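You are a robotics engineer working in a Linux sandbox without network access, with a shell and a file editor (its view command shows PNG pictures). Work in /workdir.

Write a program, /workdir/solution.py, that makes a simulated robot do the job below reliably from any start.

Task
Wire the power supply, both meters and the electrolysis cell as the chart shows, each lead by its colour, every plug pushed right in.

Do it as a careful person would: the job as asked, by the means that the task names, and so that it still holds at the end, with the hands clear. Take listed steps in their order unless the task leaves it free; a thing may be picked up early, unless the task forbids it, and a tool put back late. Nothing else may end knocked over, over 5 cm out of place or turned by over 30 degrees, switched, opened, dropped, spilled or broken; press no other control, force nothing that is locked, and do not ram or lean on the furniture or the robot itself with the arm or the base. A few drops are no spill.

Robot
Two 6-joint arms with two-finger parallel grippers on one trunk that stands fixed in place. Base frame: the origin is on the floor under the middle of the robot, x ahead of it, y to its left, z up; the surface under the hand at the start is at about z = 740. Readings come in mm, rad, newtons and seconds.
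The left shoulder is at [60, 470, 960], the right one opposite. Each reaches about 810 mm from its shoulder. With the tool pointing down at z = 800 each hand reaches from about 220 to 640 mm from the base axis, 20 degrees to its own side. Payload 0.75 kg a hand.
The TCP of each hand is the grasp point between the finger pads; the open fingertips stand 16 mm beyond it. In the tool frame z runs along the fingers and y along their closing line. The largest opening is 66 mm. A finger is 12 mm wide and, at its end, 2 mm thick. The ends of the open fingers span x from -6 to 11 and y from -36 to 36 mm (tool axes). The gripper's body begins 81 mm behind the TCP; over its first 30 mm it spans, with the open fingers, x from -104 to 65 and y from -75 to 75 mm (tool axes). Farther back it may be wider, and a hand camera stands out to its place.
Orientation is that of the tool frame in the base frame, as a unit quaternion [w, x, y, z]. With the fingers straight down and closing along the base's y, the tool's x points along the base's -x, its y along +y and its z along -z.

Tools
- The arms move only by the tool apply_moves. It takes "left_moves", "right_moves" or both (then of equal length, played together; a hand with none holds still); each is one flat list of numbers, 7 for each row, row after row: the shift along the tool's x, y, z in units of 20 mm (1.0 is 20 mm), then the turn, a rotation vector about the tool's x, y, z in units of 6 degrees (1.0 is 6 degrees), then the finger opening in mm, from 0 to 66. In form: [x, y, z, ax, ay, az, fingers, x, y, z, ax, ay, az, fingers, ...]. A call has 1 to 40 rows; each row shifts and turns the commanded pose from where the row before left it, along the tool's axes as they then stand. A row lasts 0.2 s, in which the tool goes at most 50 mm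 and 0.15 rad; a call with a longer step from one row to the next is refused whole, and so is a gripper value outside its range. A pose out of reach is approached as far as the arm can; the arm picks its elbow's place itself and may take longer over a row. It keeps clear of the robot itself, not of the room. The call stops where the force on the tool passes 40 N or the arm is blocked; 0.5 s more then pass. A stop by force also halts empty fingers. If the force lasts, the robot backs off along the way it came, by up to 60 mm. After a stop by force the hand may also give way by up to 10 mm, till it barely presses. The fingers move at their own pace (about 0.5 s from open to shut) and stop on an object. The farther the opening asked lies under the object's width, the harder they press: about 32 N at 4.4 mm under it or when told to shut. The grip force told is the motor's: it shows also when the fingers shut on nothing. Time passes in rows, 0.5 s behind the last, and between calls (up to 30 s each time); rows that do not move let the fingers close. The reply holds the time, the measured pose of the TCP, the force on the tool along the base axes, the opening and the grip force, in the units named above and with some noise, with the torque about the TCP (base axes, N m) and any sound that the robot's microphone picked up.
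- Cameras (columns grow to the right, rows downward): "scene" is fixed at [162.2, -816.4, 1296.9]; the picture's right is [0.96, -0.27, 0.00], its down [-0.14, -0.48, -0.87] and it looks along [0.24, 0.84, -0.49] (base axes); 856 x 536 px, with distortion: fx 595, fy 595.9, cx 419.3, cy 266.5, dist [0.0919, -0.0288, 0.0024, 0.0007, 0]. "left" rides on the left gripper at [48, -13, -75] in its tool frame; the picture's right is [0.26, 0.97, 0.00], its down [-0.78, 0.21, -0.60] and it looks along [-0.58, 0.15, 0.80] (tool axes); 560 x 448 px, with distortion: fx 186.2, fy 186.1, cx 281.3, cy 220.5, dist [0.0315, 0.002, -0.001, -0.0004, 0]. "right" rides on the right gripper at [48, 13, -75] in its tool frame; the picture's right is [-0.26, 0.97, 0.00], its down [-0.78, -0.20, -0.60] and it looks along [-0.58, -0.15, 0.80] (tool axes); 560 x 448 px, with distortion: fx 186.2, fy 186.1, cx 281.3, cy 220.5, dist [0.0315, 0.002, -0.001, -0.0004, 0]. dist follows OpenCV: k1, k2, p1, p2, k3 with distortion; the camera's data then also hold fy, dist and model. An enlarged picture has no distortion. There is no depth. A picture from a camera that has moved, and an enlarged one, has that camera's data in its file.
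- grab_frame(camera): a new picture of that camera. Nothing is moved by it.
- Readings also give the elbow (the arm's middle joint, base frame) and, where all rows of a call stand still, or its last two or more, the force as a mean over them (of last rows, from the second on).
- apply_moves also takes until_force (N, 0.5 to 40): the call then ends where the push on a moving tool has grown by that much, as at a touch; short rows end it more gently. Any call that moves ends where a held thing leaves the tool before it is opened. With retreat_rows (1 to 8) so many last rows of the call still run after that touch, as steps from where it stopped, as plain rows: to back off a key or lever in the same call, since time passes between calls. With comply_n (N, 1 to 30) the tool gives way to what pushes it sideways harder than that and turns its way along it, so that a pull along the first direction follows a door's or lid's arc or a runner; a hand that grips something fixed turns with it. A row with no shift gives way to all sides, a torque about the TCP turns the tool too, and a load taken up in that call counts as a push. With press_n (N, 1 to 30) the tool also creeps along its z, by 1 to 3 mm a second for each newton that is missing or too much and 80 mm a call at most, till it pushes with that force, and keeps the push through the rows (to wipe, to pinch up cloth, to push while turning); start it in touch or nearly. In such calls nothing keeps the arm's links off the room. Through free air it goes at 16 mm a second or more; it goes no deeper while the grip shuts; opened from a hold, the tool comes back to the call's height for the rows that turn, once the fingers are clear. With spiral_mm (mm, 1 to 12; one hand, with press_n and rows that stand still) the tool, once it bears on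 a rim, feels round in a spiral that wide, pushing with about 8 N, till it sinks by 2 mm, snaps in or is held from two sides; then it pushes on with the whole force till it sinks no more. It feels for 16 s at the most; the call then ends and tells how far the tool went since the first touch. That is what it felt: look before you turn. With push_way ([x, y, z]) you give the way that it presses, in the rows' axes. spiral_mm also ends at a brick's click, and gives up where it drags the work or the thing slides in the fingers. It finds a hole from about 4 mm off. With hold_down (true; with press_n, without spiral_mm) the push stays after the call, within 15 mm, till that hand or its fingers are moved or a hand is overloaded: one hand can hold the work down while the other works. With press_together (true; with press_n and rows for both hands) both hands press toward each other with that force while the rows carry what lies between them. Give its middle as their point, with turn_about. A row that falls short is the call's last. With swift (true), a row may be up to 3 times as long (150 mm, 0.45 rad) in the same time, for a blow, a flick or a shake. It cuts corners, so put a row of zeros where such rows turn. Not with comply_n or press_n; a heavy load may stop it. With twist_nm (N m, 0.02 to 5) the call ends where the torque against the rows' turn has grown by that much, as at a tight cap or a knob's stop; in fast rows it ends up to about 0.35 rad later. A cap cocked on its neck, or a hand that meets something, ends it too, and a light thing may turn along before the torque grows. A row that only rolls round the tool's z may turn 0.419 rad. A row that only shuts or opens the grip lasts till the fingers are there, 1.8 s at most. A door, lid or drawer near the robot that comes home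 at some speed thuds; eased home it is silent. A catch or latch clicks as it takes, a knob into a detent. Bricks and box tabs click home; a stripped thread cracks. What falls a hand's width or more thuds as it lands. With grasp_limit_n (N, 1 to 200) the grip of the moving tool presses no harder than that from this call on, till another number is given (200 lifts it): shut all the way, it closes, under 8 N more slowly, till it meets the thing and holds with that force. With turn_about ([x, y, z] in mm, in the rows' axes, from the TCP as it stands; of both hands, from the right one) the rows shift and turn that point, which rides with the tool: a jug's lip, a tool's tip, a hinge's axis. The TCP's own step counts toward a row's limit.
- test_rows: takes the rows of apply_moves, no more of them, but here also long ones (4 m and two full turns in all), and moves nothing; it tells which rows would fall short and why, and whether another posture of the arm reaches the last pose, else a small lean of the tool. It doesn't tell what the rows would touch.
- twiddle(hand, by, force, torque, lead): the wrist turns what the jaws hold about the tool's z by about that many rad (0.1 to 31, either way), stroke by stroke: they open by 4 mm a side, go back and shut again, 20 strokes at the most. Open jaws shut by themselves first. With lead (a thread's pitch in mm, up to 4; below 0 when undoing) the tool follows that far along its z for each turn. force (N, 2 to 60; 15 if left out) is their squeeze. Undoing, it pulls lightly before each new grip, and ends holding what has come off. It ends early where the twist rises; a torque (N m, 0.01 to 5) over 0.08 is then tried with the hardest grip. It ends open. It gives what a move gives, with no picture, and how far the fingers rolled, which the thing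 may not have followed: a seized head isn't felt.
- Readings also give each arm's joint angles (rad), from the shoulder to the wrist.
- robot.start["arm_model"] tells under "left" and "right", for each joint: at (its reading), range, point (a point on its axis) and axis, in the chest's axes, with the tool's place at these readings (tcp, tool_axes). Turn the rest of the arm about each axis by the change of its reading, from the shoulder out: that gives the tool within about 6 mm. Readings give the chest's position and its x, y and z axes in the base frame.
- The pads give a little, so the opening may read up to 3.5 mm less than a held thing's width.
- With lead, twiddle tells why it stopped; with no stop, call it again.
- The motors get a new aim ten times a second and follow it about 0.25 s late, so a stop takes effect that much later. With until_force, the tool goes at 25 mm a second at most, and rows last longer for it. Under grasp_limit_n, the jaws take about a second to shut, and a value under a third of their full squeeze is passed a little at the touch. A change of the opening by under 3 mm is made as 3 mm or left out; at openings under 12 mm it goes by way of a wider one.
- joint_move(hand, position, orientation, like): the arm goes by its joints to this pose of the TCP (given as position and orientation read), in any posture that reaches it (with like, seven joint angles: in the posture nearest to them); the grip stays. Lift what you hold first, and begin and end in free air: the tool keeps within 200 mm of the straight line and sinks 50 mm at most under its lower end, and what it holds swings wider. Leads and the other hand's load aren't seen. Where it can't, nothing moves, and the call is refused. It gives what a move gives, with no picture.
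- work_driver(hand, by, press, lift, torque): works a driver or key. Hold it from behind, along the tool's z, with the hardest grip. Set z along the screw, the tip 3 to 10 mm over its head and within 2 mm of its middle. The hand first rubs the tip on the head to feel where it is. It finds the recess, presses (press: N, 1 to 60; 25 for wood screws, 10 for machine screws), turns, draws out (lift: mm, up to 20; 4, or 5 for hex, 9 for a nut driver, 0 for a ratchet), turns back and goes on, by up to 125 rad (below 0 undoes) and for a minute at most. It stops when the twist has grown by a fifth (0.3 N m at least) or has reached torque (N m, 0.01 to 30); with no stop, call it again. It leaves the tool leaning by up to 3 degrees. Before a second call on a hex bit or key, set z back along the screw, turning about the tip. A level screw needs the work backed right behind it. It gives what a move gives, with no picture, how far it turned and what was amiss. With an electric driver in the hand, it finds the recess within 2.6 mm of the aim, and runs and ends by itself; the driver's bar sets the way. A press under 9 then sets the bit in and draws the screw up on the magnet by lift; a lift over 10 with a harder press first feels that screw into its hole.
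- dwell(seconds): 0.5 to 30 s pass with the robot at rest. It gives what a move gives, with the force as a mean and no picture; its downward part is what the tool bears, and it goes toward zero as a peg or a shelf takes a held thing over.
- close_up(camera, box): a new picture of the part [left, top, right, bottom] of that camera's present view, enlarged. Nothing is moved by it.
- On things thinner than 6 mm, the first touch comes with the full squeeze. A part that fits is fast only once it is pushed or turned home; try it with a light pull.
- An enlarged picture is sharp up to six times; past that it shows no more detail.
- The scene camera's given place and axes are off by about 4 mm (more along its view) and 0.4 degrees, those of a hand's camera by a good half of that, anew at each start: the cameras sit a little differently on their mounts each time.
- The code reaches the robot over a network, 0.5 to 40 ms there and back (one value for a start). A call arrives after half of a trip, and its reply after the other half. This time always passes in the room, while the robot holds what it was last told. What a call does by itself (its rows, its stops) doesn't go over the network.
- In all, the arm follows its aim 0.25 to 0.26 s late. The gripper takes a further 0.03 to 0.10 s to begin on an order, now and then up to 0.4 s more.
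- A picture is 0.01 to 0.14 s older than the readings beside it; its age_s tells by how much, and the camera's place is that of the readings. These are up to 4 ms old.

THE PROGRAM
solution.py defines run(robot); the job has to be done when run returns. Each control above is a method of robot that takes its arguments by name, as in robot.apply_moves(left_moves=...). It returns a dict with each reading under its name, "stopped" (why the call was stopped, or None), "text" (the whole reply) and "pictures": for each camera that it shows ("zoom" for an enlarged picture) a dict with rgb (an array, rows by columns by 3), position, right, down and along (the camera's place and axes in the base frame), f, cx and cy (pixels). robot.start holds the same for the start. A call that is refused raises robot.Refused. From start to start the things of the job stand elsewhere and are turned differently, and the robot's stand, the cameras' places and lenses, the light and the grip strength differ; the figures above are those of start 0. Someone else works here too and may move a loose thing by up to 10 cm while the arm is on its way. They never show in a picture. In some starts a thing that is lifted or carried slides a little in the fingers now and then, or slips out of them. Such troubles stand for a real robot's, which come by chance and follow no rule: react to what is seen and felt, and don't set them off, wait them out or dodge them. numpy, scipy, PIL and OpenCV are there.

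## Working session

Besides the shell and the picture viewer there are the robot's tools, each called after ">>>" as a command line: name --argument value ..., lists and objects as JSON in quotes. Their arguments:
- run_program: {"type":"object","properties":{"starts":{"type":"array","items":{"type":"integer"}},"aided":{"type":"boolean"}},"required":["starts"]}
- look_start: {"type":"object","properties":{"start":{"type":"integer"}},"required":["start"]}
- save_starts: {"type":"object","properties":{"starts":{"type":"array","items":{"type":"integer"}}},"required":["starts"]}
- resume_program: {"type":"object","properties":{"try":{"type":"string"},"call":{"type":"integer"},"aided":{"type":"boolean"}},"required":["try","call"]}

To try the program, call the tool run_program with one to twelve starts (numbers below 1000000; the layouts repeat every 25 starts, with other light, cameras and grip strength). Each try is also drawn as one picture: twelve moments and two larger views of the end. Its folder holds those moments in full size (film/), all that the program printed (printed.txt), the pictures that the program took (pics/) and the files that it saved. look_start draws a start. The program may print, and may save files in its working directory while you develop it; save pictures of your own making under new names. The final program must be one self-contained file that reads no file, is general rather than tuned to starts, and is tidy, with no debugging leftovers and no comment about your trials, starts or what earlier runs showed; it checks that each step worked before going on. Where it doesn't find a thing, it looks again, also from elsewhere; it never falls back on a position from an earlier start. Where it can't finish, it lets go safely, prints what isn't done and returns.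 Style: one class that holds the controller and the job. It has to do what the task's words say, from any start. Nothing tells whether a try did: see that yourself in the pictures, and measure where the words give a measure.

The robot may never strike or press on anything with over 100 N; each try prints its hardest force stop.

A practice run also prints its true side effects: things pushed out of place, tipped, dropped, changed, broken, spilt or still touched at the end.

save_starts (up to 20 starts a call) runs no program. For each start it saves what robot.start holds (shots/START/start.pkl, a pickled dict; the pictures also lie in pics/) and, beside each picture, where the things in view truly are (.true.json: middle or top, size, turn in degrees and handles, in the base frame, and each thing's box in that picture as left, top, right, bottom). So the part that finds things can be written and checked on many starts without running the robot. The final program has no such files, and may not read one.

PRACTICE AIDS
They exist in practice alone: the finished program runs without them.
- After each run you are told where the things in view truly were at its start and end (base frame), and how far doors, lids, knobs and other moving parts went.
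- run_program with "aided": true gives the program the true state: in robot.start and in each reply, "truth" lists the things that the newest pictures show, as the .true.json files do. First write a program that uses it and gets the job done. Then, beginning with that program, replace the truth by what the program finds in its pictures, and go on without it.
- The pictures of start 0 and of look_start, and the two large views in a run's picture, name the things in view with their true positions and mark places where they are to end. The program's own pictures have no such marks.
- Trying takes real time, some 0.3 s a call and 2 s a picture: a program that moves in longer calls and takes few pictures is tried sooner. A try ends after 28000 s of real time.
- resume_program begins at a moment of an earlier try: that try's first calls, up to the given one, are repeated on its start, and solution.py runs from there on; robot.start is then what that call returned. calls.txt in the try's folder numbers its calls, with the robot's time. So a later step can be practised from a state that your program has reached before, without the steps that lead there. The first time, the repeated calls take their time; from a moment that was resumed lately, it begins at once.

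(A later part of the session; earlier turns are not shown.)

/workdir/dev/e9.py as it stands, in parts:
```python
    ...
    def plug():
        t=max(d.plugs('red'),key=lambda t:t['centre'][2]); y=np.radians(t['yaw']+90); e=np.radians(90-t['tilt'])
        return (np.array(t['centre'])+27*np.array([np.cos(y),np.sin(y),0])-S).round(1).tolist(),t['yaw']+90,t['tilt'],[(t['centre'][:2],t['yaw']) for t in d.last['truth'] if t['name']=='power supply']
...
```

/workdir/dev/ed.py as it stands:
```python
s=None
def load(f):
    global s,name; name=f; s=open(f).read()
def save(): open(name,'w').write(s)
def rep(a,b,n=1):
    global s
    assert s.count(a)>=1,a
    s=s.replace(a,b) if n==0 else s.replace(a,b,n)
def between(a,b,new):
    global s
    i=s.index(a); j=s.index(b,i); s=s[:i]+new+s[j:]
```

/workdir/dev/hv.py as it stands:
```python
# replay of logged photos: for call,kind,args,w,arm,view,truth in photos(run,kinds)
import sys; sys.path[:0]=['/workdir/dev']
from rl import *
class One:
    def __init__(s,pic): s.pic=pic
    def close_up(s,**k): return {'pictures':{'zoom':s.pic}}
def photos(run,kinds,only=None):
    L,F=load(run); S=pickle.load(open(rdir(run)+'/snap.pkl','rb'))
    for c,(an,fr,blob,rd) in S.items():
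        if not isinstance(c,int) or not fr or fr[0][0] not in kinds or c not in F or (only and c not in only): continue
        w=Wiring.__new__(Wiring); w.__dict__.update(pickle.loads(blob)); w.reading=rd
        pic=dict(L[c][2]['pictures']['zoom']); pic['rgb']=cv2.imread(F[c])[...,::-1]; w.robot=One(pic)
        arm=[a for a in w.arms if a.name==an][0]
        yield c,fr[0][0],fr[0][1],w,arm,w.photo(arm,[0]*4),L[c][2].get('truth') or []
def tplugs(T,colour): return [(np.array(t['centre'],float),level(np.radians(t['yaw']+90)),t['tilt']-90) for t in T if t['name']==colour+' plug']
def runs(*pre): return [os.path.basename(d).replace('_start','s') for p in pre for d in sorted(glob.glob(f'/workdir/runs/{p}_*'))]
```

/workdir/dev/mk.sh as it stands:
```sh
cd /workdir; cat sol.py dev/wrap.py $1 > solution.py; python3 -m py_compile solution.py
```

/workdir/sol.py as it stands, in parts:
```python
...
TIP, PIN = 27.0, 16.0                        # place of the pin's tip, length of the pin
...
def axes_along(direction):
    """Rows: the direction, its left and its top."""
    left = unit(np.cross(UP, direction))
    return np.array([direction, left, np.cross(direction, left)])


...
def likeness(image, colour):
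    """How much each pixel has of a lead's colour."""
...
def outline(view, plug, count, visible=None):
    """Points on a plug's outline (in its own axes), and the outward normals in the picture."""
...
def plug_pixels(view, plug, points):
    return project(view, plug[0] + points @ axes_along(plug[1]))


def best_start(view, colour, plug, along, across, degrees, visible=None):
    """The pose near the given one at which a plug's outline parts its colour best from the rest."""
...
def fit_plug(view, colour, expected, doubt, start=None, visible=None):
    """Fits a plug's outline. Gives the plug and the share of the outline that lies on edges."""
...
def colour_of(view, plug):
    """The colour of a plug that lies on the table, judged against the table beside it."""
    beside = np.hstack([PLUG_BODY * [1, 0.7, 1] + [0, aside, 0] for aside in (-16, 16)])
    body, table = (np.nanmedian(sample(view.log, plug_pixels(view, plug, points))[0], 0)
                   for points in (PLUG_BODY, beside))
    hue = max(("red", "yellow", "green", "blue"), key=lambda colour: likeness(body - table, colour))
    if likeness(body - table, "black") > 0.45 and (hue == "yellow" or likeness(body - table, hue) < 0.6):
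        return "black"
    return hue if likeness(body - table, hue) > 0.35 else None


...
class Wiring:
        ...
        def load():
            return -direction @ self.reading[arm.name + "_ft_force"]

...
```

```bash
cd /workdir/dev; python3 t32.py 32 190 220; cat > t35.py <<'EOF'
# black held sightings: max vs mean likeness
from hv import *
from multiprocessing import Pool
import sol
L0=sol.likeness
def job(run):
    out=[]
    for c,k,a,w,arm,view,T in photos(run,['sight_held']):
        colour=a['colour']; plug=a['plug']; tp=tplugs(T,colour)
        if not tp or colour!='black': continue
        t=min(tp,key=lambda t:np.linalg.norm(t[0]-plug[0]))
        near=np.sign(arm.camera.position[1])
        vis=lambda p:(p[:,0]<-17)|((p[:,0]>3)&(p[:,1]*near<2))
        r=[]
        for f in (lambda im,c:-im.max(-1),lambda im,c:-im.mean(-1)):
            sol.likeness=f
            start=best_start(view,colour,plug,np.arange(-8,8.1,1),np.arange(-3,3.1,.75),[0])[1]
            p,s=fit_plug(view,colour,plug,np.array([3,2,2,.015,.03]),start,vis); r+=[*(axes_along(plug[1])@(p[0]-plug[0])),s]
        out.append(r)
    return run,np.array(out[:14])
np.set_printoptions(precision=2)
for run,A in Pool(2).map(job,runs('021','024')):
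    if len(A): print(run,len(A),'share',A[:,3].mean().round(2),A[:,7].mean().round(2),'min',A[:,3].min().round(2),A[:,7].min().round(2),'diff',(A[:,4:7]-A[:,:3]).mean(0),np.abs(A[:,4:7]-A[:,:3]).max(0))
EOF
python3 t35.py
```

```text
32 contrast 0.52 share 0.71 black cord 0.89 body [25.9 90.  91. ] table [143.1 141.6 129.9] off [ 4.8 -8. ]
190 contrast 0.89 share 0.91 black cord 0.91 body [138.8 111.8   1.6] table [98.6 93.8 72.3] off [-3.   3.5]
220 contrast 0.57 share 0.61 black cord 0.99 body [13.8 27.9  8.2] table [91.5 93.3 84.6] off [-7.9 -2.4]
021s10 4 share 0.86 0.86 min 0.83 0.82 diff [ 0. -0. -0.] [0.03 0.01 0.03]
021s11 4 share 0.87 0.87 min 0.85 0.85 diff [ 0.01  0.   -0.01] [0.02 0.01 0.02]
021s19 4 share 0.88 0.89 min 0.84 0.86 diff [ 0.02 -0.   -0.01] [0.04 0.04 0.02]
021s23 14 share 0.76 0.76 min 0.56 0.59 diff [ 0.03  0.   -0.02] [0.15 0.01 0.09]
024s10 4 share 0.86 0.85 min 0.76 0.74 diff [ 0.  0. -0.] [0.02 0.   0.01]
024s118 4 share 0.89 0.89 min 0.87 0.87 diff [-0.01  0.    0.01] [0.03 0.01 0.02]
024s123 14 share 0.71 0.72 min 0.55 0.57 diff [ 0.01 -0.06 -0.03] [0.58 0.26 0.12]
024s129 14 share 0.41 0.4 min 0.24 0.22 diff [0.07 0.   0.02] [1.5  0.11 0.41]
024s16 14 share 0.82 0.81 min 0.67 0.55 diff [ 0.03  0.01 -0.04] [0.16 0.17 0.25]
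024s7 2 share 0.4 0.36 min 0.29 0.28 diff [-3.11  0.32  0.79] [6.24 0.64 1.58]
```

View /workdir/v/m.png

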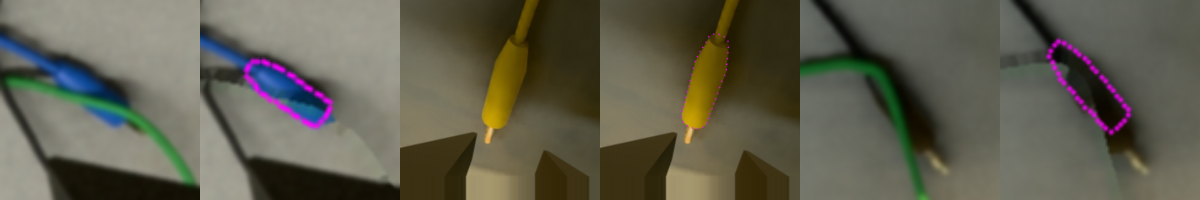

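```bash
cd /workdir; python3 - <<'EOF'
import sys; sys.path.insert(0,'/workdir/dev')
from ed import *
load('/workdir/sol.py')
rep('''    if likeness(body - table, "black") > 0.45 and (hue''','''    if (table - body).min() > 0.45 and (hue''')
save()
EOF
cd dev; cat > t36.py <<'EOF'
# overlay held fits: t36.py run colour n
from hv import *
ims=[]
for run in sys.argv[1].split(','):
  n=0
  for c,k,a,w,arm,view,T in photos(run,['sight_held']):
    colour=a['colour']; plug=a['plug']; tp=tplugs(T,colour)
    if not tp or colour!=sys.argv[2]: continue
    n+=1
    if n>int(sys.argv[3]): break
    near=np.sign(arm.camera.position[1]); vis=lambda p:(p[:,0]<-17)|((p[:,0]>3)&(p[:,1]*near<2))
    start=best_start(view,colour,plug,np.arange(-8,8.1,1),np.arange(-3,3.1,.75),[0])[1]
    p,s=fit_plug(view,colour,plug,np.array([3,2,2,.015,.03]),start,vis)
    im=np.ascontiguousarray((255*(view.rgb[...,::-1]/255)**.7).astype(np.uint8))
    for u in plug_pixels(view,p,outline(view,p,60,vis)[0]): cv2.circle(im,tuple(u.astype(int)),2,(255,0,255),-1)
    for u in plug_pixels(view,p,np.array([[TIP,0,0.]])): cv2.circle(im,tuple(u.astype(int)),3,(0,255,0),-1)
    cv2.putText(im,f'{c} {s:.2f}',(2,26),0,1,(0,255,255),2); ims.append(cv2.resize(im,(400,320)))
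while len(ims)%4: ims.append(ims[0]*0)
cv2.imwrite('/workdir/v/m.png',np.vstack([np.hstack(ims[i:i+4]) for i in range(0,len(ims),4)]))
EOF
python3 t36.py 024s129,024s7 black 6
```

```text
(no output)
```

View /workdir/v/m.png

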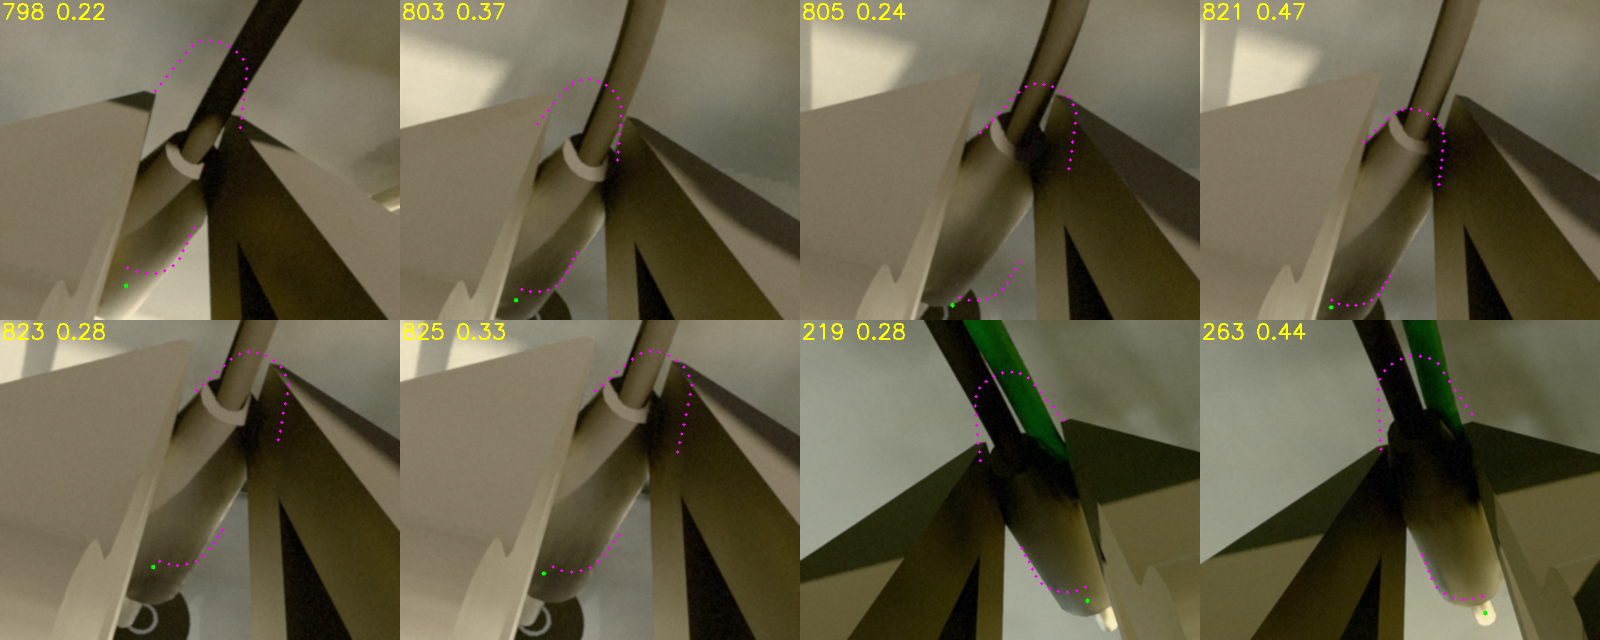

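```bash
cd /workdir; sh dev/mk.sh; cat dev/lg.sh
```

```text
# short log of runs: dev/lg.sh RUN [pattern]
for d in /workdir/runs/$1*; do echo "== $(basename $d)"; grep -E "${2:-TROUBLE|STOPPED|Error|END|locate|relay|retake|NONE|False|None}" $d/log.txt | cut -c1-${3:-150}; done
```

>>> run_program --starts '[7,16,109,123,129,3,10,23]' --aided true

```text
start 7: the program ran to its end; ended at 1192 s after 861 calls; force stops 0; side effects: none; picture: runs/025_start7/film.png
truly, at the start (base frame, mm): red lead middle [357.0, 212.0, 743.0]; red plug middle [430.0, 292.0, 746.0], turned -70.0 degrees; red plug middle [465.0, 199.0, 746.0], turned -70.0 degrees; yellow lead middle [345.0, -25.0, 743.0]; yellow plug middle [429.0, 43.0, 746.0], turned -79.0 degrees; yellow plug middle [449.0, -55.0, 746.0], turned -79.0 degrees; black lead middle [272.0, -31.0, 739.0]; black plug middle [453.0, 134.0, 746.0], turned -100.0 degrees; black plug middle [383.0, -248.0, 746.0], turned -100.0 degrees; green lead middle [346.0, -188.0, 742.0]; green plug middle [429.0, -113.0, 746.0], turned -74.0 degrees; green plug middle [460.0, -219.0, 746.0], turned -74.0 degrees; blue lead middle [387.0, -426.0, 743.0]; blue plug middle [463.0, -349.0, 746.0], turned -72.0 degrees; blue plug middle [494.0, -444.0, 746.0], turned -72.0 degrees; ammeter middle [580.0, 38.0, 801.0], turned -87.0 degrees
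truly, at the end (base frame, mm): red lead middle [430.0, 138.0, 761.0]; red plug middle [524.0, 190.0, 775.0], turned -90.0 degrees; red plug middle [524.0, 75.0, 775.0], turned -91.0 degrees; yellow lead middle [431.0, -31.0, 758.0]; yellow plug middle [524.0, 26.0, 775.0], turned -90.0 degrees; yellow plug middle [525.0, -87.0, 775.0], turned -90.0 degrees; black lead middle [390.0, -17.0, 751.0]; black plug middle [524.0, 234.0, 775.0], turned -90.0 degrees; black plug middle [525.0, -179.0, 775.0], turned -90.0 degrees; green lead middle [436.0, -227.0, 763.0]; green plug middle [525.0, -127.0, 775.0], turned -90.0 degrees; green plug middle [525.0, -335.0, 775.0], turned -91.0 degrees; blue lead middle [436.0, -300.0, 758.0]; blue plug middle [525.0, -219.0, 775.0], turned -90.0 degrees; blue plug middle [525.0, -383.0, 775.0], turned -90.0 degrees; voltmeter middle [596.0, -360.0, 801.0], turned -90.0 degrees
A step failed: the socket of the supply isn't where it was.
A step failed: the fingers didn't close on the plug alone.
A step failed: the blue plug can't be taken as planned.
A step failed: the green plug is out of its socket.

start 16: the program ran to its end; ended at 929 s after 756 calls; force stops 0; side effects: none; picture: runs/025_start16/film.png
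truly, at the start (base frame, mm): red lead middle [318.0, 263.0, 743.0]; red plug middle [413.0, 316.0, 746.0], turned -88.0 degrees; red plug middle [417.0, 216.0, 746.0], turned -88.0 degrees; yellow lead middle [300.0, 40.0, 743.0]; yellow plug middle [397.0, 90.0, 746.0], turned -90.0 degrees; yellow plug middle [396.0, -10.0, 746.0], turned -90.0 degrees; black lead middle [258.0, -63.0, 742.0]; black plug middle [412.0, 128.0, 746.0], turned -92.0 degrees; black plug middle [400.0, -262.0, 746.0], turned -92.0 degrees; green lead middle [296.0, -116.0, 743.0]; green plug middle [391.0, -52.0, 746.0], turned -85.0 degrees; green plug middle [401.0, -162.0, 746.0], turned -85.0 degrees; blue lead middle [298.0, -354.0, 743.0]; blue plug middle [398.0, -311.0, 746.0], turned -94.0 degrees; blue plug middle [391.0, -411.0, 746.0], turned -94.0 degrees; voltmeter middle [534.0, -350.0, 801.0], turned -96.0 degrees
truly, at the end (base frame, mm): red lead middle [411.0, 82.0, 768.0]; red plug middle [471.0, 169.0, 775.0], turned -86.0 degrees; red plug middle [475.0, 70.0, 775.0], turned -90.0 degrees; yellow lead middle [381.0, -33.0, 758.0]; yellow plug middle [475.0, 22.0, 775.0], turned -90.0 degrees; yellow plug middle [475.0, -87.0, 775.0], turned -90.0 degrees; black lead middle [325.0, -6.0, 751.0]; black plug middle [468.0, 213.0, 775.0], turned -87.0 degrees; black plug middle [475.0, -179.0, 775.0], turned -90.0 degrees; green lead middle [384.0, -226.0, 766.0]; green plug middle [475.0, -127.0, 775.0], turned -90.0 degrees; green plug middle [475.0, -329.0, 775.0], turned -91.0 degrees; blue lead middle [396.0, -270.0, 767.0]; blue plug middle [475.0, -219.0, 775.0], turned -90.0 degrees; blue plug middle [475.0, -377.0, 775.0], turned -91.0 degrees;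 voltmeter middle [546.0, -353.0, 801.0], turned -90.0 degrees

start 109: the program ran to its end; ended at 1324 s after 938 calls; force stops 0; side effects: none; picture: runs/025_start109/film.png
truly, at the start (base frame, mm): red lead middle [287.0, 256.0, 743.0]; red plug middle [365.0, 332.0, 746.0], turned -73.0 degrees; red plug middle [394.0, 236.0, 746.0], turned -73.0 degrees; yellow lead middle [355.0, 82.0, 743.0]; yellow plug middle [457.0, 119.0, 746.0], turned -97.0 degrees; yellow plug middle [444.0, 19.0, 746.0], turned -97.0 degrees; black lead middle [294.0, -11.0, 743.0]; black plug middle [439.0, 189.0, 746.0], turned -88.0 degrees; black plug middle [441.0, -192.0, 746.0], turned -82.0 degrees; green lead middle [351.0, -106.0, 743.0]; green plug middle [445.0, -40.0, 746.0], turned -84.0 degrees; green plug middle [457.0, -149.0, 746.0], turned -84.0 degrees; blue lead middle [312.0, -253.0, 744.0]; blue plug middle [418.0, -267.0, 746.0], turned -124.0 degrees; blue plug middle [371.0, -340.0, 746.0], turned -118.0 degrees; voltmeter middle [579.0, -285.0, 801.0], turned -86.0 degrees
truly, at the end (base frame, mm): red lead middle [426.0, 180.0, 758.0]; red plug middle [512.0, 247.0, 775.0], turned -98.0 degrees; red plug middle [524.0, 113.0, 775.0], turned -91.0 degrees; yellow lead middle [430.0, 11.0, 758.0]; yellow plug middle [523.0, 65.0, 775.0], turned -90.0 degrees; yellow plug middle [525.0, -44.0, 775.0], turned -90.0 degrees; black lead middle [402.0, 40.0, 752.0]; black plug middle [518.0, 291.0, 775.0], turned -98.0 degrees; black plug middle [525.0, -136.0, 775.0], turned -90.0 degrees; green lead middle [431.0, -172.0, 762.0]; green plug middle [525.0, -84.0, 775.0], turned -90.0 degrees; green plug middle [524.0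, -262.0, 775.0], turned -90.0 degrees; blue lead middle [425.0, -235.0, 755.0]; blue plug middle [497.0, -190.0, 751.0], turned -97.0 degrees; blue plug middle [525.0, -310.0, 775.0], turned -90.0 degrees; electrolysis cell middle [596.0, -110.0, 814.0], turned -90.0 degrees
A step failed: the green plug can't be taken as planned.
A step failed: the green plug can't be taken as planned.
A step failed: the green plug can't be taken as planned.
A step failed: the green plug can't be taken as planned.
A step failed: the blue plug can't be taken as planned.
A step failed: the blue plug didn't find its socket.
A step failed: the blue plug can't be taken as planned.
A step failed: a plug lies where no hand can take it.
A step failed: the blue plug isn't where it was.
A step failed: the socket of the cell isn't where it was.
A step failed: the blue plug can't be taken as planned.
CRASH

start 123: the program ran to its end; ended at 1237 s after 878 calls; force stops 0; side effects: none; picture: runs/025_start123/film.png
truly, at the start (base frame, mm): red lead middle [235.0, 158.0, 744.0]; red plug middle [331.0, 211.0, 746.0], turned -87.0 degrees; red plug middle [331.0, 109.0, 746.0], turned -89.0 degrees; yellow lead middle [321.0, 24.0, 743.0]; yellow plug middle [409.0, 87.0, 746.0], turned -82.0 degrees; yellow plug middle [424.0, -12.0, 746.0], turned -82.0 degrees; black lead middle [255.0, 1.0, 742.0]; black plug middle [408.0, 192.0, 746.0], turned -91.0 degrees; black plug middle [399.0, -198.0, 746.0], turned -91.0 degrees; green lead middle [318.0, -113.0, 743.0]; green plug middle [419.0, -58.0, 746.0], turned -90.0 degrees; green plug middle [419.0, -168.0, 746.0], turned -90.0 degrees; blue lead middle [298.0, -296.0, 743.0]; blue plug middle [399.0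, -256.0, 746.0], turned -96.0 degrees; blue plug middle [389.0, -355.0, 746.0], turned -96.0 degrees; electrolysis cell middle [536.0, -102.0, 814.0], turned -86.0 degrees
truly, at the end (base frame, mm): red lead middle [378.0, 178.0, 763.0]; red plug middle [468.0, 233.0, 775.0], turned -86.0 degrees; red plug middle [475.0, 111.0, 775.0], turned -90.0 degrees; yellow lead middle [380.0, 14.0, 758.0]; yellow plug middle [475.0, 63.0, 775.0], turned -90.0 degrees; yellow plug middle [475.0, -35.0, 775.0], turned -90.0 degrees; black lead middle [325.0, 32.0, 751.0]; black plug middle [466.0, 277.0, 775.0], turned -86.0 degrees; black plug middle [475.0, -127.0, 775.0], turned -90.0 degrees; green lead middle [384.0, -173.0, 762.0]; green plug middle [475.0, -75.0, 775.0], turned -90.0 degrees; green plug middle [475.0, -269.0, 775.0], turned -90.0 degrees; blue lead middle [384.0, -243.0, 758.0]; blue plug middle [475.0, -167.0, 775.0], turned -89.0 degrees; blue plug middle [475.0, -317.0, 775.0], turned -90.0 degrees; voltmeter middle [546.0, -293.0, 801.0], turned -90.0 degrees
A step failed: the yellow plug is out of its socket.
A step failed: no loose yellow plug is to be seen.
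A step failed: no loose yellow plug is to be seen.
A step failed: no loose yellow plug is to be seen.
Not done: the yellow lead isn't home in socket 2 of the ammeter.

start 129: the program ran to its end; ended at 1063 s after 815 calls; force stops 0; side effects: none; picture: runs/025_start129/film.png
truly, at the start (base frame, mm): red lead middle [336.0, 318.0, 743.0]; red plug middle [444.0, 324.0, 746.0], turned -114.0 degrees; red plug middle [403.0, 233.0, 746.0], turned -114.0 degrees; yellow lead middle [343.0, 4.0, 743.0]; yellow plug middle [399.0, 97.0, 746.0], turned -59.0 degrees; yellow plug middle [451.0, 12.0, 746.0], turned -59.0 degrees; black lead middle [296.0, -7.0, 742.0]; black plug middle [447.0, 185.0, 746.0], turned -91.0 degrees; black plug middle [441.0, -205.0, 746.0], turned -91.0 degrees; green lead middle [336.0, -107.0, 743.0]; green plug middle [434.0, -46.0, 746.0], turned -87.0 degrees; green plug middle [439.0, -156.0, 746.0], turned -87.0 degrees; blue lead middle [343.0, -283.0, 743.0]; blue plug middle [442.0, -238.0, 746.0], turned -93.0 degrees; blue plug middle [437.0, -338.0, 746.0], turned -93.0 degrees; ammeter middle [587.0, 79.0, 801.0], turned -86.0 degrees
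truly, at the end (base frame, mm): red lead middle [430.0, 187.0, 765.0]; red plug middle [518.0, 237.0, 775.0], turned -90.0 degrees; red plug middle [525.0, 109.0, 775.0], turned -91.0 degrees; yellow lead middle [430.0, 9.0, 758.0]; yellow plug middle [524.0, 61.0, 775.0], turned -91.0 degrees; yellow plug middle [524.0, -44.0, 775.0], turned -90.0 degrees; black lead middle [381.0, 39.0, 751.0]; black plug middle [518.0, 281.0, 775.0], turned -89.0 degrees; black plug middle [525.0, -136.0, 775.0], turned -90.0 degrees; green lead middle [433.0, -178.0, 760.0]; green plug middle [525.0, -85.0, 775.0], turned -90.0 degrees; green plug middle [524.0, -274.0, 775.0], turned -90.0 degrees; blue lead middle [434.0, -248.0, 758.0]; blue plug middle [525.0, -177.0, 775.0], turned -90.0 degrees; blue plug middle [524.0, -322.0, 775.0], turned -90.0 degrees; voltmeter middle [595.0, -298.0, 801.0], turned -90.0 degrees
A step failed: the socket of the voltmeter isn't where it was.
A step failed: the socket of the voltmeter isn't where it was.
A step failed: the blue plug is out of its socket.

start 3: the program ran to its end; ended at 1036 s after 768 calls; force stops 0; side effects: none; picture: runs/025_start3/film.png
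truly, at the start (base frame, mm): red lead middle [297.0, 307.0, 743.0]; red plug middle [393.0, 359.0, 746.0], turned -89.0 degrees; red plug middle [395.0, 259.0, 746.0], turned -89.0 degrees; yellow lead middle [244.0, 119.0, 744.0]; yellow plug middle [345.0, 153.0, 746.0], turned -99.0 degrees; yellow plug middle [333.0, 54.0, 746.0], turned -102.0 degrees; black lead middle [241.0, 14.0, 743.0]; black plug middle [363.0, 224.0, 746.0], turned -82.0 degrees; black plug middle [411.0, -163.0, 746.0], turned -83.0 degrees; green lead middle [331.0, -29.0, 743.0]; green plug middle [427.0, 34.0, 746.0], turned -86.0 degrees; green plug middle [435.0, -76.0, 746.0], turned -86.0 degrees; blue lead middle [323.0, -295.0, 743.0]; blue plug middle [421.0, -247.0, 746.0], turned -91.0 degrees; blue plug middle [419.0, -347.0, 746.0], turned -91.0 degrees; ammeter middle [543.0, 125.0, 801.0], turned -92.0 degrees
truly, at the end (base frame, mm): red lead middle [376.0, 207.0, 760.0]; red plug middle [463.0, 278.0, 775.0], turned -88.0 degrees; red plug middle [475.0, 148.0, 775.0], turned -90.0 degrees; yellow lead middle [379.0, 59.0, 760.0]; yellow plug middle [474.0, 100.0, 775.0], turned -90.0 degrees; yellow plug middle [475.0, 13.0, 775.0], turned -90.0 degrees; black lead middle [344.0, 85.0, 752.0]; black plug middle [462.0, 322.0, 775.0], turned -88.0 degrees; black plug middle [475.0, -79.0, 775.0], turned -89.0 degrees; green lead middle [383.0, -122.0, 764.0]; green plug middle [475.0, -27.0, 775.0], turned -90.0 degrees; green plug middle [474.0, -218.0, 775.0], turned -90.0 degrees; blue lead middle [393.0, -168.0, 765.0]; blue plug middle [474.0, -119.0, 775.0], turned -90.0 degrees; blue plug middle [475.0, -266.0, 775.0], turned -91.0 degrees; power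 supply middle [535.0, 303.0, 796.0], turned -88.0 degrees
A step failed: the left arm was stopped.

start 10: the program ran to its end; ended at 1186 s after 848 calls; force stops 0; side effects: none; picture: runs/025_start10/film.png
truly, at the start (base frame, mm): red lead middle [367.0, 324.0, 743.0]; red plug middle [465.0, 370.0, 746.0], turned -92.0 degrees; red plug middle [461.0, 270.0, 746.0], turned -92.0 degrees; yellow lead middle [356.0, 67.0, 744.0]; yellow plug middle [443.0, 136.0, 746.0], turned -80.0 degrees; yellow plug middle [456.0, 39.0, 746.0], turned -74.0 degrees; black lead middle [272.0, 14.0, 739.0]; black plug middle [450.0, 183.0, 746.0], turned -99.0 degrees; black plug middle [387.0, -201.0, 746.0], turned -99.0 degrees; green lead middle [351.0, -38.0, 745.0]; green plug middle [464.0, -16.0, 746.0], turned -106.0 degrees; green plug middle [429.0, -120.0, 746.0], turned -106.0 degrees; blue lead middle [355.0, -293.0, 743.0]; blue plug middle [460.0, -269.0, 746.0], turned -105.0 degrees; blue plug middle [435.0, -366.0, 746.0], turned -105.0 degrees; ammeter middle [580.0, 78.0, 801.0], turned -91.0 degrees
truly, at the end (base frame, mm): red lead middle [468.0, 138.0, 767.0]; red plug middle [524.0, 241.0, 775.0], turned -90.0 degrees; red plug middle [525.0, 101.0, 775.0], turned -90.0 degrees; yellow lead middle [445.0, -25.0, 759.0]; yellow plug middle [525.0, 53.0, 775.0], turned -90.0 degrees; yellow plug middle [524.0, -38.0, 775.0], turned -89.0 degrees; black lead middle [378.0, 66.0, 750.0]; black plug middle [525.0, 285.0, 775.0], turned -90.0 degrees; black plug middle [525.0, -129.0, 775.0], turned -90.0 degrees; green lead middle [465.0, -153.0, 768.0]; green plug middle [523.0, -77.0, 775.0], turned -90.0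 degrees; green plug middle [525.0, -261.0, 775.0], turned -90.0 degrees; blue lead middle [433.0, -240.0, 758.0]; blue plug middle [525.0, -169.0, 775.0], turned -90.0 degrees; blue plug middle [525.0, -309.0, 775.0], turned -90.0 degrees; voltmeter middle [596.0, -285.0, 801.0], turned -90.0 degrees

start 23: the program ran to its end; ended at 1054 s after 797 calls; force stops 0; side effects: none; picture: runs/025_start23/film.png
truly, at the start (base frame, mm): red lead middle [235.0, 158.0, 744.0]; red plug middle [331.0, 211.0, 746.0], turned -87.0 degrees; red plug middle [331.0, 109.0, 746.0], turned -89.0 degrees; yellow lead middle [321.0, 24.0, 743.0]; yellow plug middle [409.0, 87.0, 746.0], turned -82.0 degrees; yellow plug middle [424.0, -12.0, 746.0], turned -82.0 degrees; black lead middle [255.0, 1.0, 742.0]; black plug middle [408.0, 192.0, 746.0], turned -91.0 degrees; black plug middle [399.0, -198.0, 746.0], turned -91.0 degrees; green lead middle [318.0, -113.0, 743.0]; green plug middle [419.0, -58.0, 746.0], turned -90.0 degrees; green plug middle [419.0, -168.0, 746.0], turned -90.0 degrees; blue lead middle [298.0, -296.0, 743.0]; blue plug middle [399.0, -256.0, 746.0], turned -96.0 degrees; blue plug middle [389.0, -355.0, 746.0], turned -96.0 degrees; voltmeter middle [540.0, -296.0, 801.0], turned -86.0 degrees
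truly, at the end (base frame, mm): red lead middle [379.0, 179.0, 763.0]; red plug middle [469.0, 233.0, 775.0], turned -86.0 degrees; red plug middle [475.0, 111.0, 775.0], turned -90.0 degrees; yellow lead middle [380.0, 15.0, 758.0]; yellow plug middle [474.0, 63.0, 775.0], turned -91.0 degrees; yellow plug middle [475.0, -34.0, 775.0], turned -90.0 degrees; black lead middle [325.0, 33.0, 751.0]; black plug middle [466.0, 277.0, 775.0], turned -86.0 degrees; black plug middle [475.0, -127.0, 775.0], turned -90.0 degrees; green lead middle [385.0, -175.0, 762.0]; green plug middle [475.0, -75.0, 775.0], turned -90.0 degrees; green plug middle [475.0, -270.0, 775.0], turned -90.0 degrees; blue lead middle [384.0, -243.0, 759.0]; blue plug middle [475.0, -167.0, 775.0], turned -90.0 degrees; blue plug middle [475.0, -318.0, 775.0], turned -90.0 degrees; power supply middle [538.0, 260.0, 796.0], turned -86.0 degrees
A step failed: the red plug is out of its socket.
```

```bash
cd /workdir; sh dev/lg.sh 025 "TROUBLE|STOPPED|Error|END|locate|retake|NONE|None|push \(.*False" 130
```

```text
== 025_start10
[326 466s] push ('cell', 3) calls 9 snapped False
[341 484s] retake right ('cell', 3)
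[350 497s] push ('cell', 3) calls 9 snapped False
[365 515s] retake right ('cell', 3)
[374 528s] push ('cell', 3) calls 9 snapped False
[389 546s] retake right ('cell', 3)
[398 560s] push ('cell', 3) calls 9 snapped False
[413 577s] retake right ('cell', 3)
END 10 calls 848 real 975
== 025_start109
[105 145s] push ('supply', 0) calls 11 snapped False
[120 164s] retake left ('supply', 0)
[174] TROUBLE the green plug can't be taken as planned
[176] TROUBLE the green plug can't be taken as planned
[178] TROUBLE the green plug can't be taken as planned
[180] TROUBLE the green plug can't be taken as planned
[330 482s] sight_sockets NONE [('ammeter', 0), ('ammeter', 1)] moved [0. 0. 0.] hand [0. 0. 0.] now [527.7 101.5   0.9] true [535.
[334 484s] locate ammeter sup 516.3,274.0,-6.6 amm 529.5,91.7,1.3 cel 534.1,-105.3,1.3 vol 536.8,-280.8,1.0
[477 662s] sight_sockets NONE [('ammeter', 0)] moved [0. 0. 0.] hand [0. 0. 0.] now [531.5  93.4   0.4] true [536.  88.] 0
[691] TROUBLE the blue plug can't be taken as planned
[716 958s] sight_sockets NONE [('cell', 3)] moved [0. 0. 0.] hand [0. 0. 0.] now [ 533.8 -105.3    0.3] true [ 536. -110.] 0
[722 962s] sight_sockets NONE [('cell', 3)] moved [0. 0. 0.] hand [0. 0. 0.] now [ 533.8 -105.3    0.3] true [ 536. -110.] 0
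[726 964s] sight_sockets NONE [('cell', 3)] moved [0. 0. 0.] hand [0. 0. 0.] now [ 533.8 -105.3    0.3] true [ 536. -110.] 0
[734 973s] sight_sockets NONE [('cell', 3)] moved [0. 0. 0.] hand [0. 0. 0.] now [ 537.  -111.8   -0.7] true [ 536. -110.] 0
[740 977s] sight_sockets NONE [('cell', 3)] moved [0. 0. 0.] hand [0. 0. 0.] now [ 537.  -111.8   -0.7] true [ 536. -110.] 0
[752 990s] sight_sockets NONE [('cell', 3)] moved [0. 0. 0.] hand [0. 0. 0.] now [ 520.5 -118.9   -1.6] true [ 536. -110.] 0
[758 993s] sight_sockets NONE [('cell', 3)] moved [0. 0. 0.] hand [0. 0. 0.] now [ 520.5 -118.9   -1.6] true [ 536. -110.] 0
[773 1009s] sight_sockets NONE [('cell', 3)] moved [0. 0. 0.] hand [0. 0. 0.] now [ 513.2 -123.3   -2.7] true [ 536. -110.] 0
[779 1013s] sight_sockets NONE [('cell', 3)] moved [0. 0. 0.] hand [0. 0. 0.] now [ 513.2 -123.3   -2.7] true [ 536. -110.] 0
[785 1017s] sight_sockets NONE [('cell', 3)] moved [0. 0. 0.] hand [0. 0. 0.] now [ 513.2 -123.3   -2.7] true [ 536. -110.] 0
[799 1032s] sight_sockets NONE [('cell', 3)] moved [0. 0. 0.] hand [0. 0. 0.] now [ 539.  -122.1   -2.7] true [ 536. -110.] 0
[810] TROUBLE the blue plug didn't find its socket
[849] TROUBLE the blue plug can't be taken as planned
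[849] TROUBLE a plug lies where no hand can take it
[851] TROUBLE the blue plug isn't where it was
[891 1234s] sight_sockets NONE [('cell', 2), ('cell', 3)] moved [0. 0. 0.] hand [0. 0. 0.] now [ 520.2 -127.4   -3.3] true [ 536. 
[895 1237s] locate cell sup 519.5,273.9,-8.6 amm 548.6,103.2,-1.1 cel 543.6,-97.3,-1.0 vol 533.1,-282.9,-2.5
[921 1271s] sight_sockets NONE [('cell', 3)] moved [0. 0. 0.] hand [0. 0. 0.] now [ 543.5 -101.8   -1.4] true [ 536. -110.] 0
[921] TROUBLE the socket of the cell isn't where it was
[936] TROUBLE the blue plug can't be taken as planned
[938] TROUBLE the blue plug can't be taken as planned
    (_EXP or Wiring.run)(w); _P('END',len(w.home),'calls',r.n,'real',round(_tm.time()-t))
    if _TRUTH['n']>=_MAXT: raise RuntimeError('too many troubles')
RuntimeError: too many troubles
== 025_start123
[163 211s] push ('voltmeter', 0) calls 9 snapped False
[178 230s] retake right ('voltmeter', 0)
[305 391s] sight_plugged yellow ('ammeter', 1) depth None true [475.0, 63.0, 775.0] h1 p0
[305] TROUBLE the yellow plug is out of its socket
[346] TROUBLE no loose yellow plug is to be seen
END 9 calls 878 real 995
== 025_start129
[263 340s] sight_sockets NONE [('ammeter', 0)] moved [0. 0. 0.] hand [0. 0. 0.] now [533.6  88.2   2.4] true [536.  83.] 0
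[306 399s] sight_sockets NONE [('supply', 1)] moved [0. 0. 0.] hand [0. 0. 0.] now [526.  268.7   0.9] true [529. 259.] 1
[314 404s] sight_sockets NONE [('supply', 1)] moved [0. 0. 0.] hand [0. 0. 0.] now [526.  268.7   0.9] true [529. 259.] 1
[530 675s] sight_sockets NONE [('voltmeter', 1)] moved [0. 0. 0.] hand [0. 0. 0.] now [ 528.5 -270.2  -11.2] true [ 526.3 -279.5] 
[530] TROUBLE the socket of the voltmeter isn't where it was
[581 758s] sight_sockets NONE [('voltmeter', 1)] moved [0. 0. 0.] hand [0. 0. 0.] now [ 528.6 -270.   -11.3] true [ 526.3 -279.5] 
[581] TROUBLE the socket of the voltmeter isn't where it was
[635 841s] sight_sockets NONE [('voltmeter', 1)] moved [0. 0. 0.] hand [0. 0. 0.] now [ 529.8 -269.1  -11.2] true [ 526.3 -279.5] 
[661 870s] push ('voltmeter', 1) calls 13 snapped False
[665 876s] sight_sockets NONE [('voltmeter', 0), ('voltmeter', 1)] moved [0. 0. 0.] hand [0. 0. 0.] now [ 529.5 -266.5  -12.3] tru
[669 879s] locate voltmeter sup 527.0,268.7,-0.3 amm 534.5,95.1,1.1 cel 535.6,-100.7,0.3 vol 538.1,-287.4,0.5
[672 885s] sight_plugged blue ('voltmeter', 1) depth None true [504.0, -323.0, 746.0] h-22 p0
[672] TROUBLE the blue plug is out of its socket
END 10 calls 815 real 837
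== 025_start16
[94 129s] sight_sockets NONE [('voltmeter', 1)] moved [0. 0. 0.] hand [0. 0. 0.] now [ 481.1 -339.8   -5.7] true [ 483.1 -359.1] 3
[100 137s] sight_sockets NONE [('voltmeter', 1)] moved [0. 0. 0.] hand [0. 0. 0.] now [ 481.1 -339.8   -5.7] true [ 456.6 -343.6] 
[107 142s] sight_sockets NONE [('voltmeter', 1)] moved [0. 0. 0.] hand [0. 0. 0.] now [ 481.1 -339.8   -5.7] true [ 471.4 -342.7] 
[128 166s] push ('voltmeter', 1) calls 9 snapped False
[143 185s] retake right ('voltmeter', 1)
   STOPPED 432 stopped in row 5 (left hand): the arm was blocked; the commanded pose is no
   STOPPED 601 stopped in row 5 (left hand): the arm was blocked; the commanded pose is no
END 10 calls 756 real 752
== 025_start23
   STOPPED 92 stopped in row 5 (left hand): the arm was blocked; the commanded pose is no
[93 127s] push ('ammeter', 0) calls 9 snapped False
[98 133s] sight_plugged red ('ammeter', 0) depth None true [453.0, 115.0, 746.0] h17 p0
[98] TROUBLE the red plug is out of its socket
END 10 calls 797 real 893
== 025_start3
   STOPPED 370 stopped in row 4 (left hand): the held thing left the tool; the commanded p
[370] TROUBLE the left arm was stopped
END 10 calls 768 real 923
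== 025_start7
   STOPPED 96 stopped in row 5 (left hand): the arm was blocked; the commanded pose is no
   STOPPED 97 stopped in row 5 (left hand): the arm was blocked; the commanded pose is no
   STOPPED 158 stopped in row 5 (left hand): the arm was blocked; the commanded pose is no
   STOPPED 159 stopped in row 6 (left hand): the arm was blocked; the commanded pose is no
[188 273s] sight_sockets NONE [('supply', 1)] moved [0. 0. 0.] hand [0. 0. 0.] now [540.5 222.9   0.4] true [535. 212.] 0
[188] TROUBLE the socket of the supply isn't where it was
[241 364s] sight_sockets NONE [('supply', 1)] moved [0. 0. 0.] hand [0. 0. 0.] now [540.8 222.8   0.4] true [535. 212.] 0
[352] TROUBLE the fingers didn't close on the plug alone
[581] TROUBLE the blue plug can't be taken as planned
[714 1003s] push ('voltmeter', 0) calls 9 snapped False
[719 1009s] sight_plugged green ('voltmeter', 0) depth None true [507.0, -332.0, 746.0] h-21 p0
[719] TROUBLE the green plug is out of its socket
[807 1114s] sight_sockets NONE [('cell', 0)] moved [0. 0. 0.] hand [0. 0. 0.] now [ 543.1 -143.5   -0.9] true [ 536. -153.] 0
END 10 calls 861 real 1014
```

```bash
cd /workdir; p(){ awk -v a=$2 -v b=$3 '{ if (match($0,/^\[[0-9]+/)) n=substr($0,2,RLENGTH-1)+0; if(n>=a&&n<=b) print }' runs/$1/log.txt | cut -c1-${4:-175}; }; declare -f p > dev/p.sh; p 025_start23 62 98; echo; p 025_start7 690 714
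```

```text
[63 94s] sight_held [305.5 117.7 775.5] h1.8 p-0.6 true [299.0, 110.0, 775.0] h1 p0 change [-0.3  0.6  0.3] [-0.1  0.9 -0.2] pad [ 2.5  0.  12.5]
[63 94s] take left red (25, 0, 0, 0) width 10.7 grip 28.9
[65 99s] play tip [-26.5  -3.7  -0.4] h1.2 F [-2.7, 4.4, 0.7] w 10.7 true [426.0, 106.0, 775.0] h1 p0 true [485.  87.] 0
[66 99s] sight_sockets [('amm', 0, 0.78)] moved [-0.4  0.1  0. ] hand [ 0.6 -0.1 -0.9] now [483.2  92.7   0.9] true [485.  87.] 0
[67 102s] play tip [-15.7  -0.4   1.2] h0.9 F [-3.6, 5.7, 1.4] w 10.7 true [436.0, 109.0, 778.0] h0 p1 true [485.  87.] 0
[68 102s] sight_held [440.  115.6 776.4] h1.0 p-0.3 true [436.0, 109.0, 778.0] h0 p1 change [ 0.1 -0.  -0.2] [-0.1  0.2 -0.1] pad [ 2.5  0.6 12.5]
[69 102s] sight_sockets [('amm', 0, 0.58)] moved [ 0.  -0.1 -0. ] hand [ 0.2  0.1 -0.8] now [483.2  92.6   0.9] true [485.  87.] 0
[70 102s] play tip [-13.5  -0.6   0.5] h0.9 F [-3.0, 3.9, 0.0] w 10.7 true [438.0, 109.0, 778.0] h0 p1 true [485.  87.] 0
[71 103s] play tip [-11.3   1.1   0.3] h1.2 F [-3.3, 4.5, 0.5] w 10.7 true [441.0, 111.0, 777.0] h0 p1 true [485.  87.] 0
[72 104s] play tip [-8.   0.7  0.5] h1.1 F [-3.7, 4.1, 1.8] w 10.7 true [444.0, 110.0, 778.0] h0 p1 true [485.  87.] 0
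[73 105s] play tip [-5.6 -0.5  0.5] h1.1 F [-4.4, 5.4, 1.2] w 10.7 true [446.0, 109.0, 778.0] h0 p1 true [485.  87.] 0
[74 105s] sight_sockets [('amm', 0, 0.49)] moved [-0.  -0.1 -0. ] hand [ 0.2  0.1 -0.4] now [483.2  92.6   0.8] true [485.  87.] 0
[75 106s] play tip [-3.3  0.1  0.9] h1.2 F [-3.2, 4.9, 1.0] w 10.7 true [448.0, 110.0, 778.0] h0 p1 true [485.  87.] 0
[76 106s] play tip [-1.4  0.1  1.4] h1.0 F [-3.1, 4.4, 2.0] w 10.7 true [451.0, 110.0, 779.0] h0 p1 true [485.  87.] 0
[77 107s] play tip [0.7 0.6 1.4] h1.0 F [-4.4, 5.0, 1.6] w 10.7 true [452.0, 111.0, 779.0] h0 p1 true [485.  87.] 0
[78 108s] play tip [3.4 1.  0.5] h1.0 F [-4.3, 3.7, 1.3] w 10.7 true [455.0, 111.0, 778.0] h0 p1 true [485.  87.] 0
[79 108s] play tip [ 4.6 -0.2  0.5] h1.0 F [-3.5, 5.1, 1.8] w 10.7 true [456.0, 110.0, 778.0] h0 p1 true [485.  87.] 0
[80 108s] sight_sockets [('amm', 0, 0.42)] moved [-0.  -0.3 -0. ] hand [ 0.2  0.3 -0.3] now [483.2  92.2   0.8] true [485.  87.] 0
[81 110s] play tip [6.4 0.3 0.1] h1.3 F [-8.7, 3.5, 2.6] w 10.7 true [458.0, 110.0, 778.0] h1 p1 true [485.  87.] 0
[82 112s] play tip [ 7.4 -0.4 -0.3] h0.8 F [-7.0, 0.1, 2.6] w 10.7 true [459.0, 110.0, 778.0] h0 p1 true [486.  87.] 0
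[83 113s] play tip [ 5.9 -1.1 -0.6] h0.7 F [-3.0, 2.4, -0.3] w 10.7 true [458.0, 109.0, 778.0] h0 p1 true [486.  87.] 0
[83 113s] push light('ammeter', 0) calls 3 snapped False
[84 113s] sight_sockets [('amm', 0, 0.44)] moved [-0.  -0.4 -0. ] hand [ 0.1  0.1 -0.4] now [483.1  91.8   0.8] true [486.  87.] 0
[84 113s] enter red ('ammeter', 0) roll 0 tip [ 6.1 -0.6 -0.9]
[85 115s] play tip [ 7.5 -0.4 -0.4] h1.2 F [-10.2, 4.4, 3.1] w 10.7 true [459.0, 109.0, 778.0] h1 p1 true [486.  87.] 0
[86 116s] play tip [ 7.9 -1.3 -0.8] h0.8 F [-9.5, 1.3, 3.5] w 10.7 true [459.0, 108.0, 778.0] h0 p1 true [486.  87.] 0
[87 118s] play tip [ 7.9 -1.6 -0.9] h0.6 F [-14.8, 4.8, 5.2] w 10.7 true [459.0, 108.0, 778.0] h0 p1 true [486.  87.] 0
[88 120s] play tip [ 7.9 -1.6 -0.9] h0.9 F [-18.3, 4.9, 2.5] w 10.7 true [459.0, 108.0, 778.0] h0 p1 true [486.  87.] 0
[89 121s] play tip [ 8.  -1.9 -0.9] h0.8 F [-16.6, 4.0, 3.4] w 10.7 true [459.0, 108.0, 778.0] h1 p1 true [486.  87.] 0
[90 123s] play tip [ 8.2 -1.8 -0.9] h1.1 F [-21.6, 6.6, 3.2] w 10.7 true [459.0, 108.0, 778.0] h0 p1 true [486.  87.] 0
[91 124s] play tip [ 9.5 -2.  -1. ] h0.5 F [-16.8, 2.3, 4.5] w 10.7 true [459.0, 108.0, 777.0] h0 p1 true [486.  87.] 0
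   STOPPED 92 stopped in row 5 (left hand): the arm was blocked; the commanded pose is no
[92 126s] play tip [10.6 -1.7  0.5] h0.3 F [-4.1, 4.2, 1.1] w 10.7 true [459.0, 108.0, 779.0] h0 p0 true [486.  87.] 0
[93 127s] play tip [10.7 -2.4  0.9] h0.3 F [-1.5, 1.7, 0.4] w 10.7 true [459.0, 107.0, 779.0] h0 p0 true [486.  87.] 0
[93 127s] push ('ammeter', 0) calls 9 snapped False
[94 128s] play tip [10.6 -4.3  1.2] h-0.0 F [-0.8, 0.5, -0.6] w 23.7 true [453.0, 115.0, 746.0] h17 p0 true [486.  87.] 0
[97 133s] sight_sockets [('amm', 0, 1.0), ('amm', 1, 1.0)] moved [ 3.1  1.  -0.7] hand [-0.5 -0.2  1.9] now [486.2  92.9   0.1] true [486.  87.] 0
[98 133s] sight_plugged red ('ammeter', 0) depth None true [453.0, 115.0, 746.0] h17 p0
[98] TROUBLE the red plug is out of its socket

[690 978s] sight_sockets [('vol', 0, 0.68)] moved [ 0.4 -0.  -0.2] hand [-0.7  0.3  0.9] now [ 539.3 -348.2   -1. ] true [ 535. -360.] 1
[691 979s] play tip [-16.   -1.1   1.7] h-1.6 F [-4.1, -2.1, 1.8] w 10.5 true [496.0, -337.0, 773.0] h3 p12 true [ 535. -360.] 1
[692 980s] play tip [-13.6  -0.    1.4] h-1.6 F [-4.4, -1.1, 2.2] w 10.5 true [498.0, -336.0, 773.0] h3 p12 true [ 535. -360.] 1
[693 980s] play tip [-10.6   0.1   1.3] h-1.6 F [-4.5, -1.6, 1.7] w 10.5 true [501.0, -336.0, 772.0] h3 p12 true [ 535. -360.] 1
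[694 981s] play tip [-8.4 -0.1  0.7] h-1.5 F [-2.8, -1.4, 0.3] w 10.5 true [503.0, -336.0, 772.0] h3 p12 true [ 535. -360.] 1
[695 982s] play tip [-5.4 -0.5  1.2] h-1.6 F [-4.1, -0.5, 1.6] w 10.5 true [506.0, -337.0, 773.0] h3 p12 true [ 535. -360.] 1
[696 982s] sight_sockets [('vol', 0, 0.25)] moved [ 0.1 -2.5 -1.7] hand [ 0.9  3.  -5.5] now [ 539.4 -350.8   -2.6] true [ 535. -360.] 1
[697 983s] play tip [-3.6  2.1 -3.3] h-4.4 F [-4.7, -2.1, 1.5] w 10.5 true [508.0, -338.0, 773.0] h3 p12 true [ 535. -360.] 1
[698 984s] play tip [-2.9  2.1 -3.3] h-4.4 F [-6.2, -2.3, 2.7] w 10.5 true [509.0, -338.0, 773.0] h3 p11 true [ 535. -360.] 1
[699 984s] play tip [-2.9  2.2 -3.5] h-4.3 F [-7.9, -1.7, 2.4] w 10.5 true [509.0, -338.0, 773.0] h3 p11 true [ 535. -360.] 1
[700 985s] play tip [-2.8  2.2 -3.5] h-4.2 F [-10.1, -2.8, 3.9] w 10.5 true [509.0, -338.0, 773.0] h3 p11 true [ 535. -360.] 1
[701 985s] sight_sockets [('vol', 0, 0.51)] moved [-6.   3.4  1. ] hand [ 0.6 -2.2  1.2] now [ 533.4 -347.3   -1.6] true [ 535. -360.] 1
[702 987s] play tip [ 5.  -1.6 -2.2] h-2.0 F [-8.0, 0.8, 0.5] w 10.5 true [509.0, -337.0, 774.0] h3 p10 true [ 536. -359.] 0
[703 988s] play tip [ 5.1 -1.6 -2.4] h-1.9 F [-13.6, -0.6, 2.7] w 10.5 true [509.0, -337.0, 774.0] h3 p10 true [ 536. -359.] 0
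[704 990s] play tip [ 5.  -2.4 -2.1] h-2.4 F [-2.1, 0.2, 0.9] w 10.5 true [509.0, -338.0, 775.0] h3 p10 true [ 536. -359.] 0
[704 990s] push light('voltmeter', 0) calls 3 snapped False
[705 990s] sight_sockets [('vol', 0, 0.33)] moved [0.2 1.2 0. ] hand [-0.  -0.1  0.1] now [ 533.6 -346.1   -1.6] true [ 536. -359.] 0
[705 990s] enter green ('voltmeter', 0) roll 0 tip [ 4.9 -3.7 -2. ]
[706 991s] play tip [ 5.  -3.7 -2.3] h-1.7 F [-9.7, -0.7, 3.3] w 10.5 true [509.0, -338.0, 774.0] h3 p10 true [ 536. -359.] 0
[707 993s] play tip [ 5.1 -3.9 -2.3] h-1.7 F [-10.6, -0.8, -1.2] w 10.5 true [509.0, -338.0, 774.0] h3 p11 true [ 536. -359.] 0
[708 994s] play tip [ 5.  -3.9 -2.5] h-1.2 F [-14.0, 0.2, -1.0] w 10.5 true [509.0, -338.0, 774.0] h4 p11 true [ 536. -359.] 0
[709 996s] play tip [ 5.1 -4.1 -2.4] h-1.7 F [-10.5, 1.4, -2.1] w 10.5 true [509.0, -338.0, 774.0] h4 p11 true [ 536. -359.] 0
[710 998s] play tip [ 5.3 -3.9 -2.5] h-0.9 F [-10.9, 1.2, -2.2] w 10.5 true [509.0, -339.0, 774.0] h4 p10 true [ 536. -359.] 0
[711 999s] play tip [ 5.4 -4.3 -1.6] h-2.1 F [-12.3, 1.9, -3.8] w 10.5 true [509.0, -339.0, 775.0] h3 p11 true [ 536. -359.] 0
[712 1001s] play tip [ 5.7 -4.1 -2.2] h-1.0 F [-11.8, 3.2, -2.9] w 10.5 true [509.0, -339.0, 775.0] h4 p10 true [ 536. -359.] 0
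[713 1002s] play tip [ 6.7 -4.6 -1.3] h-1.5 F [-13.9, 1.2, -5.0] w 10.5 true [509.0, -339.0, 775.0] h4 p10 true [ 536. -359.] 0
[714 1003s] play tip [ 6.4 -5.3 -1.1] h-1.7 F [-0.7, -1.7, -0.8] w 10.5 true [509.0, -340.0, 775.0] h3 p10 true [ 536. -359.] 0
[714 1003s] push ('voltmeter', 0) calls 9 snapped False
```

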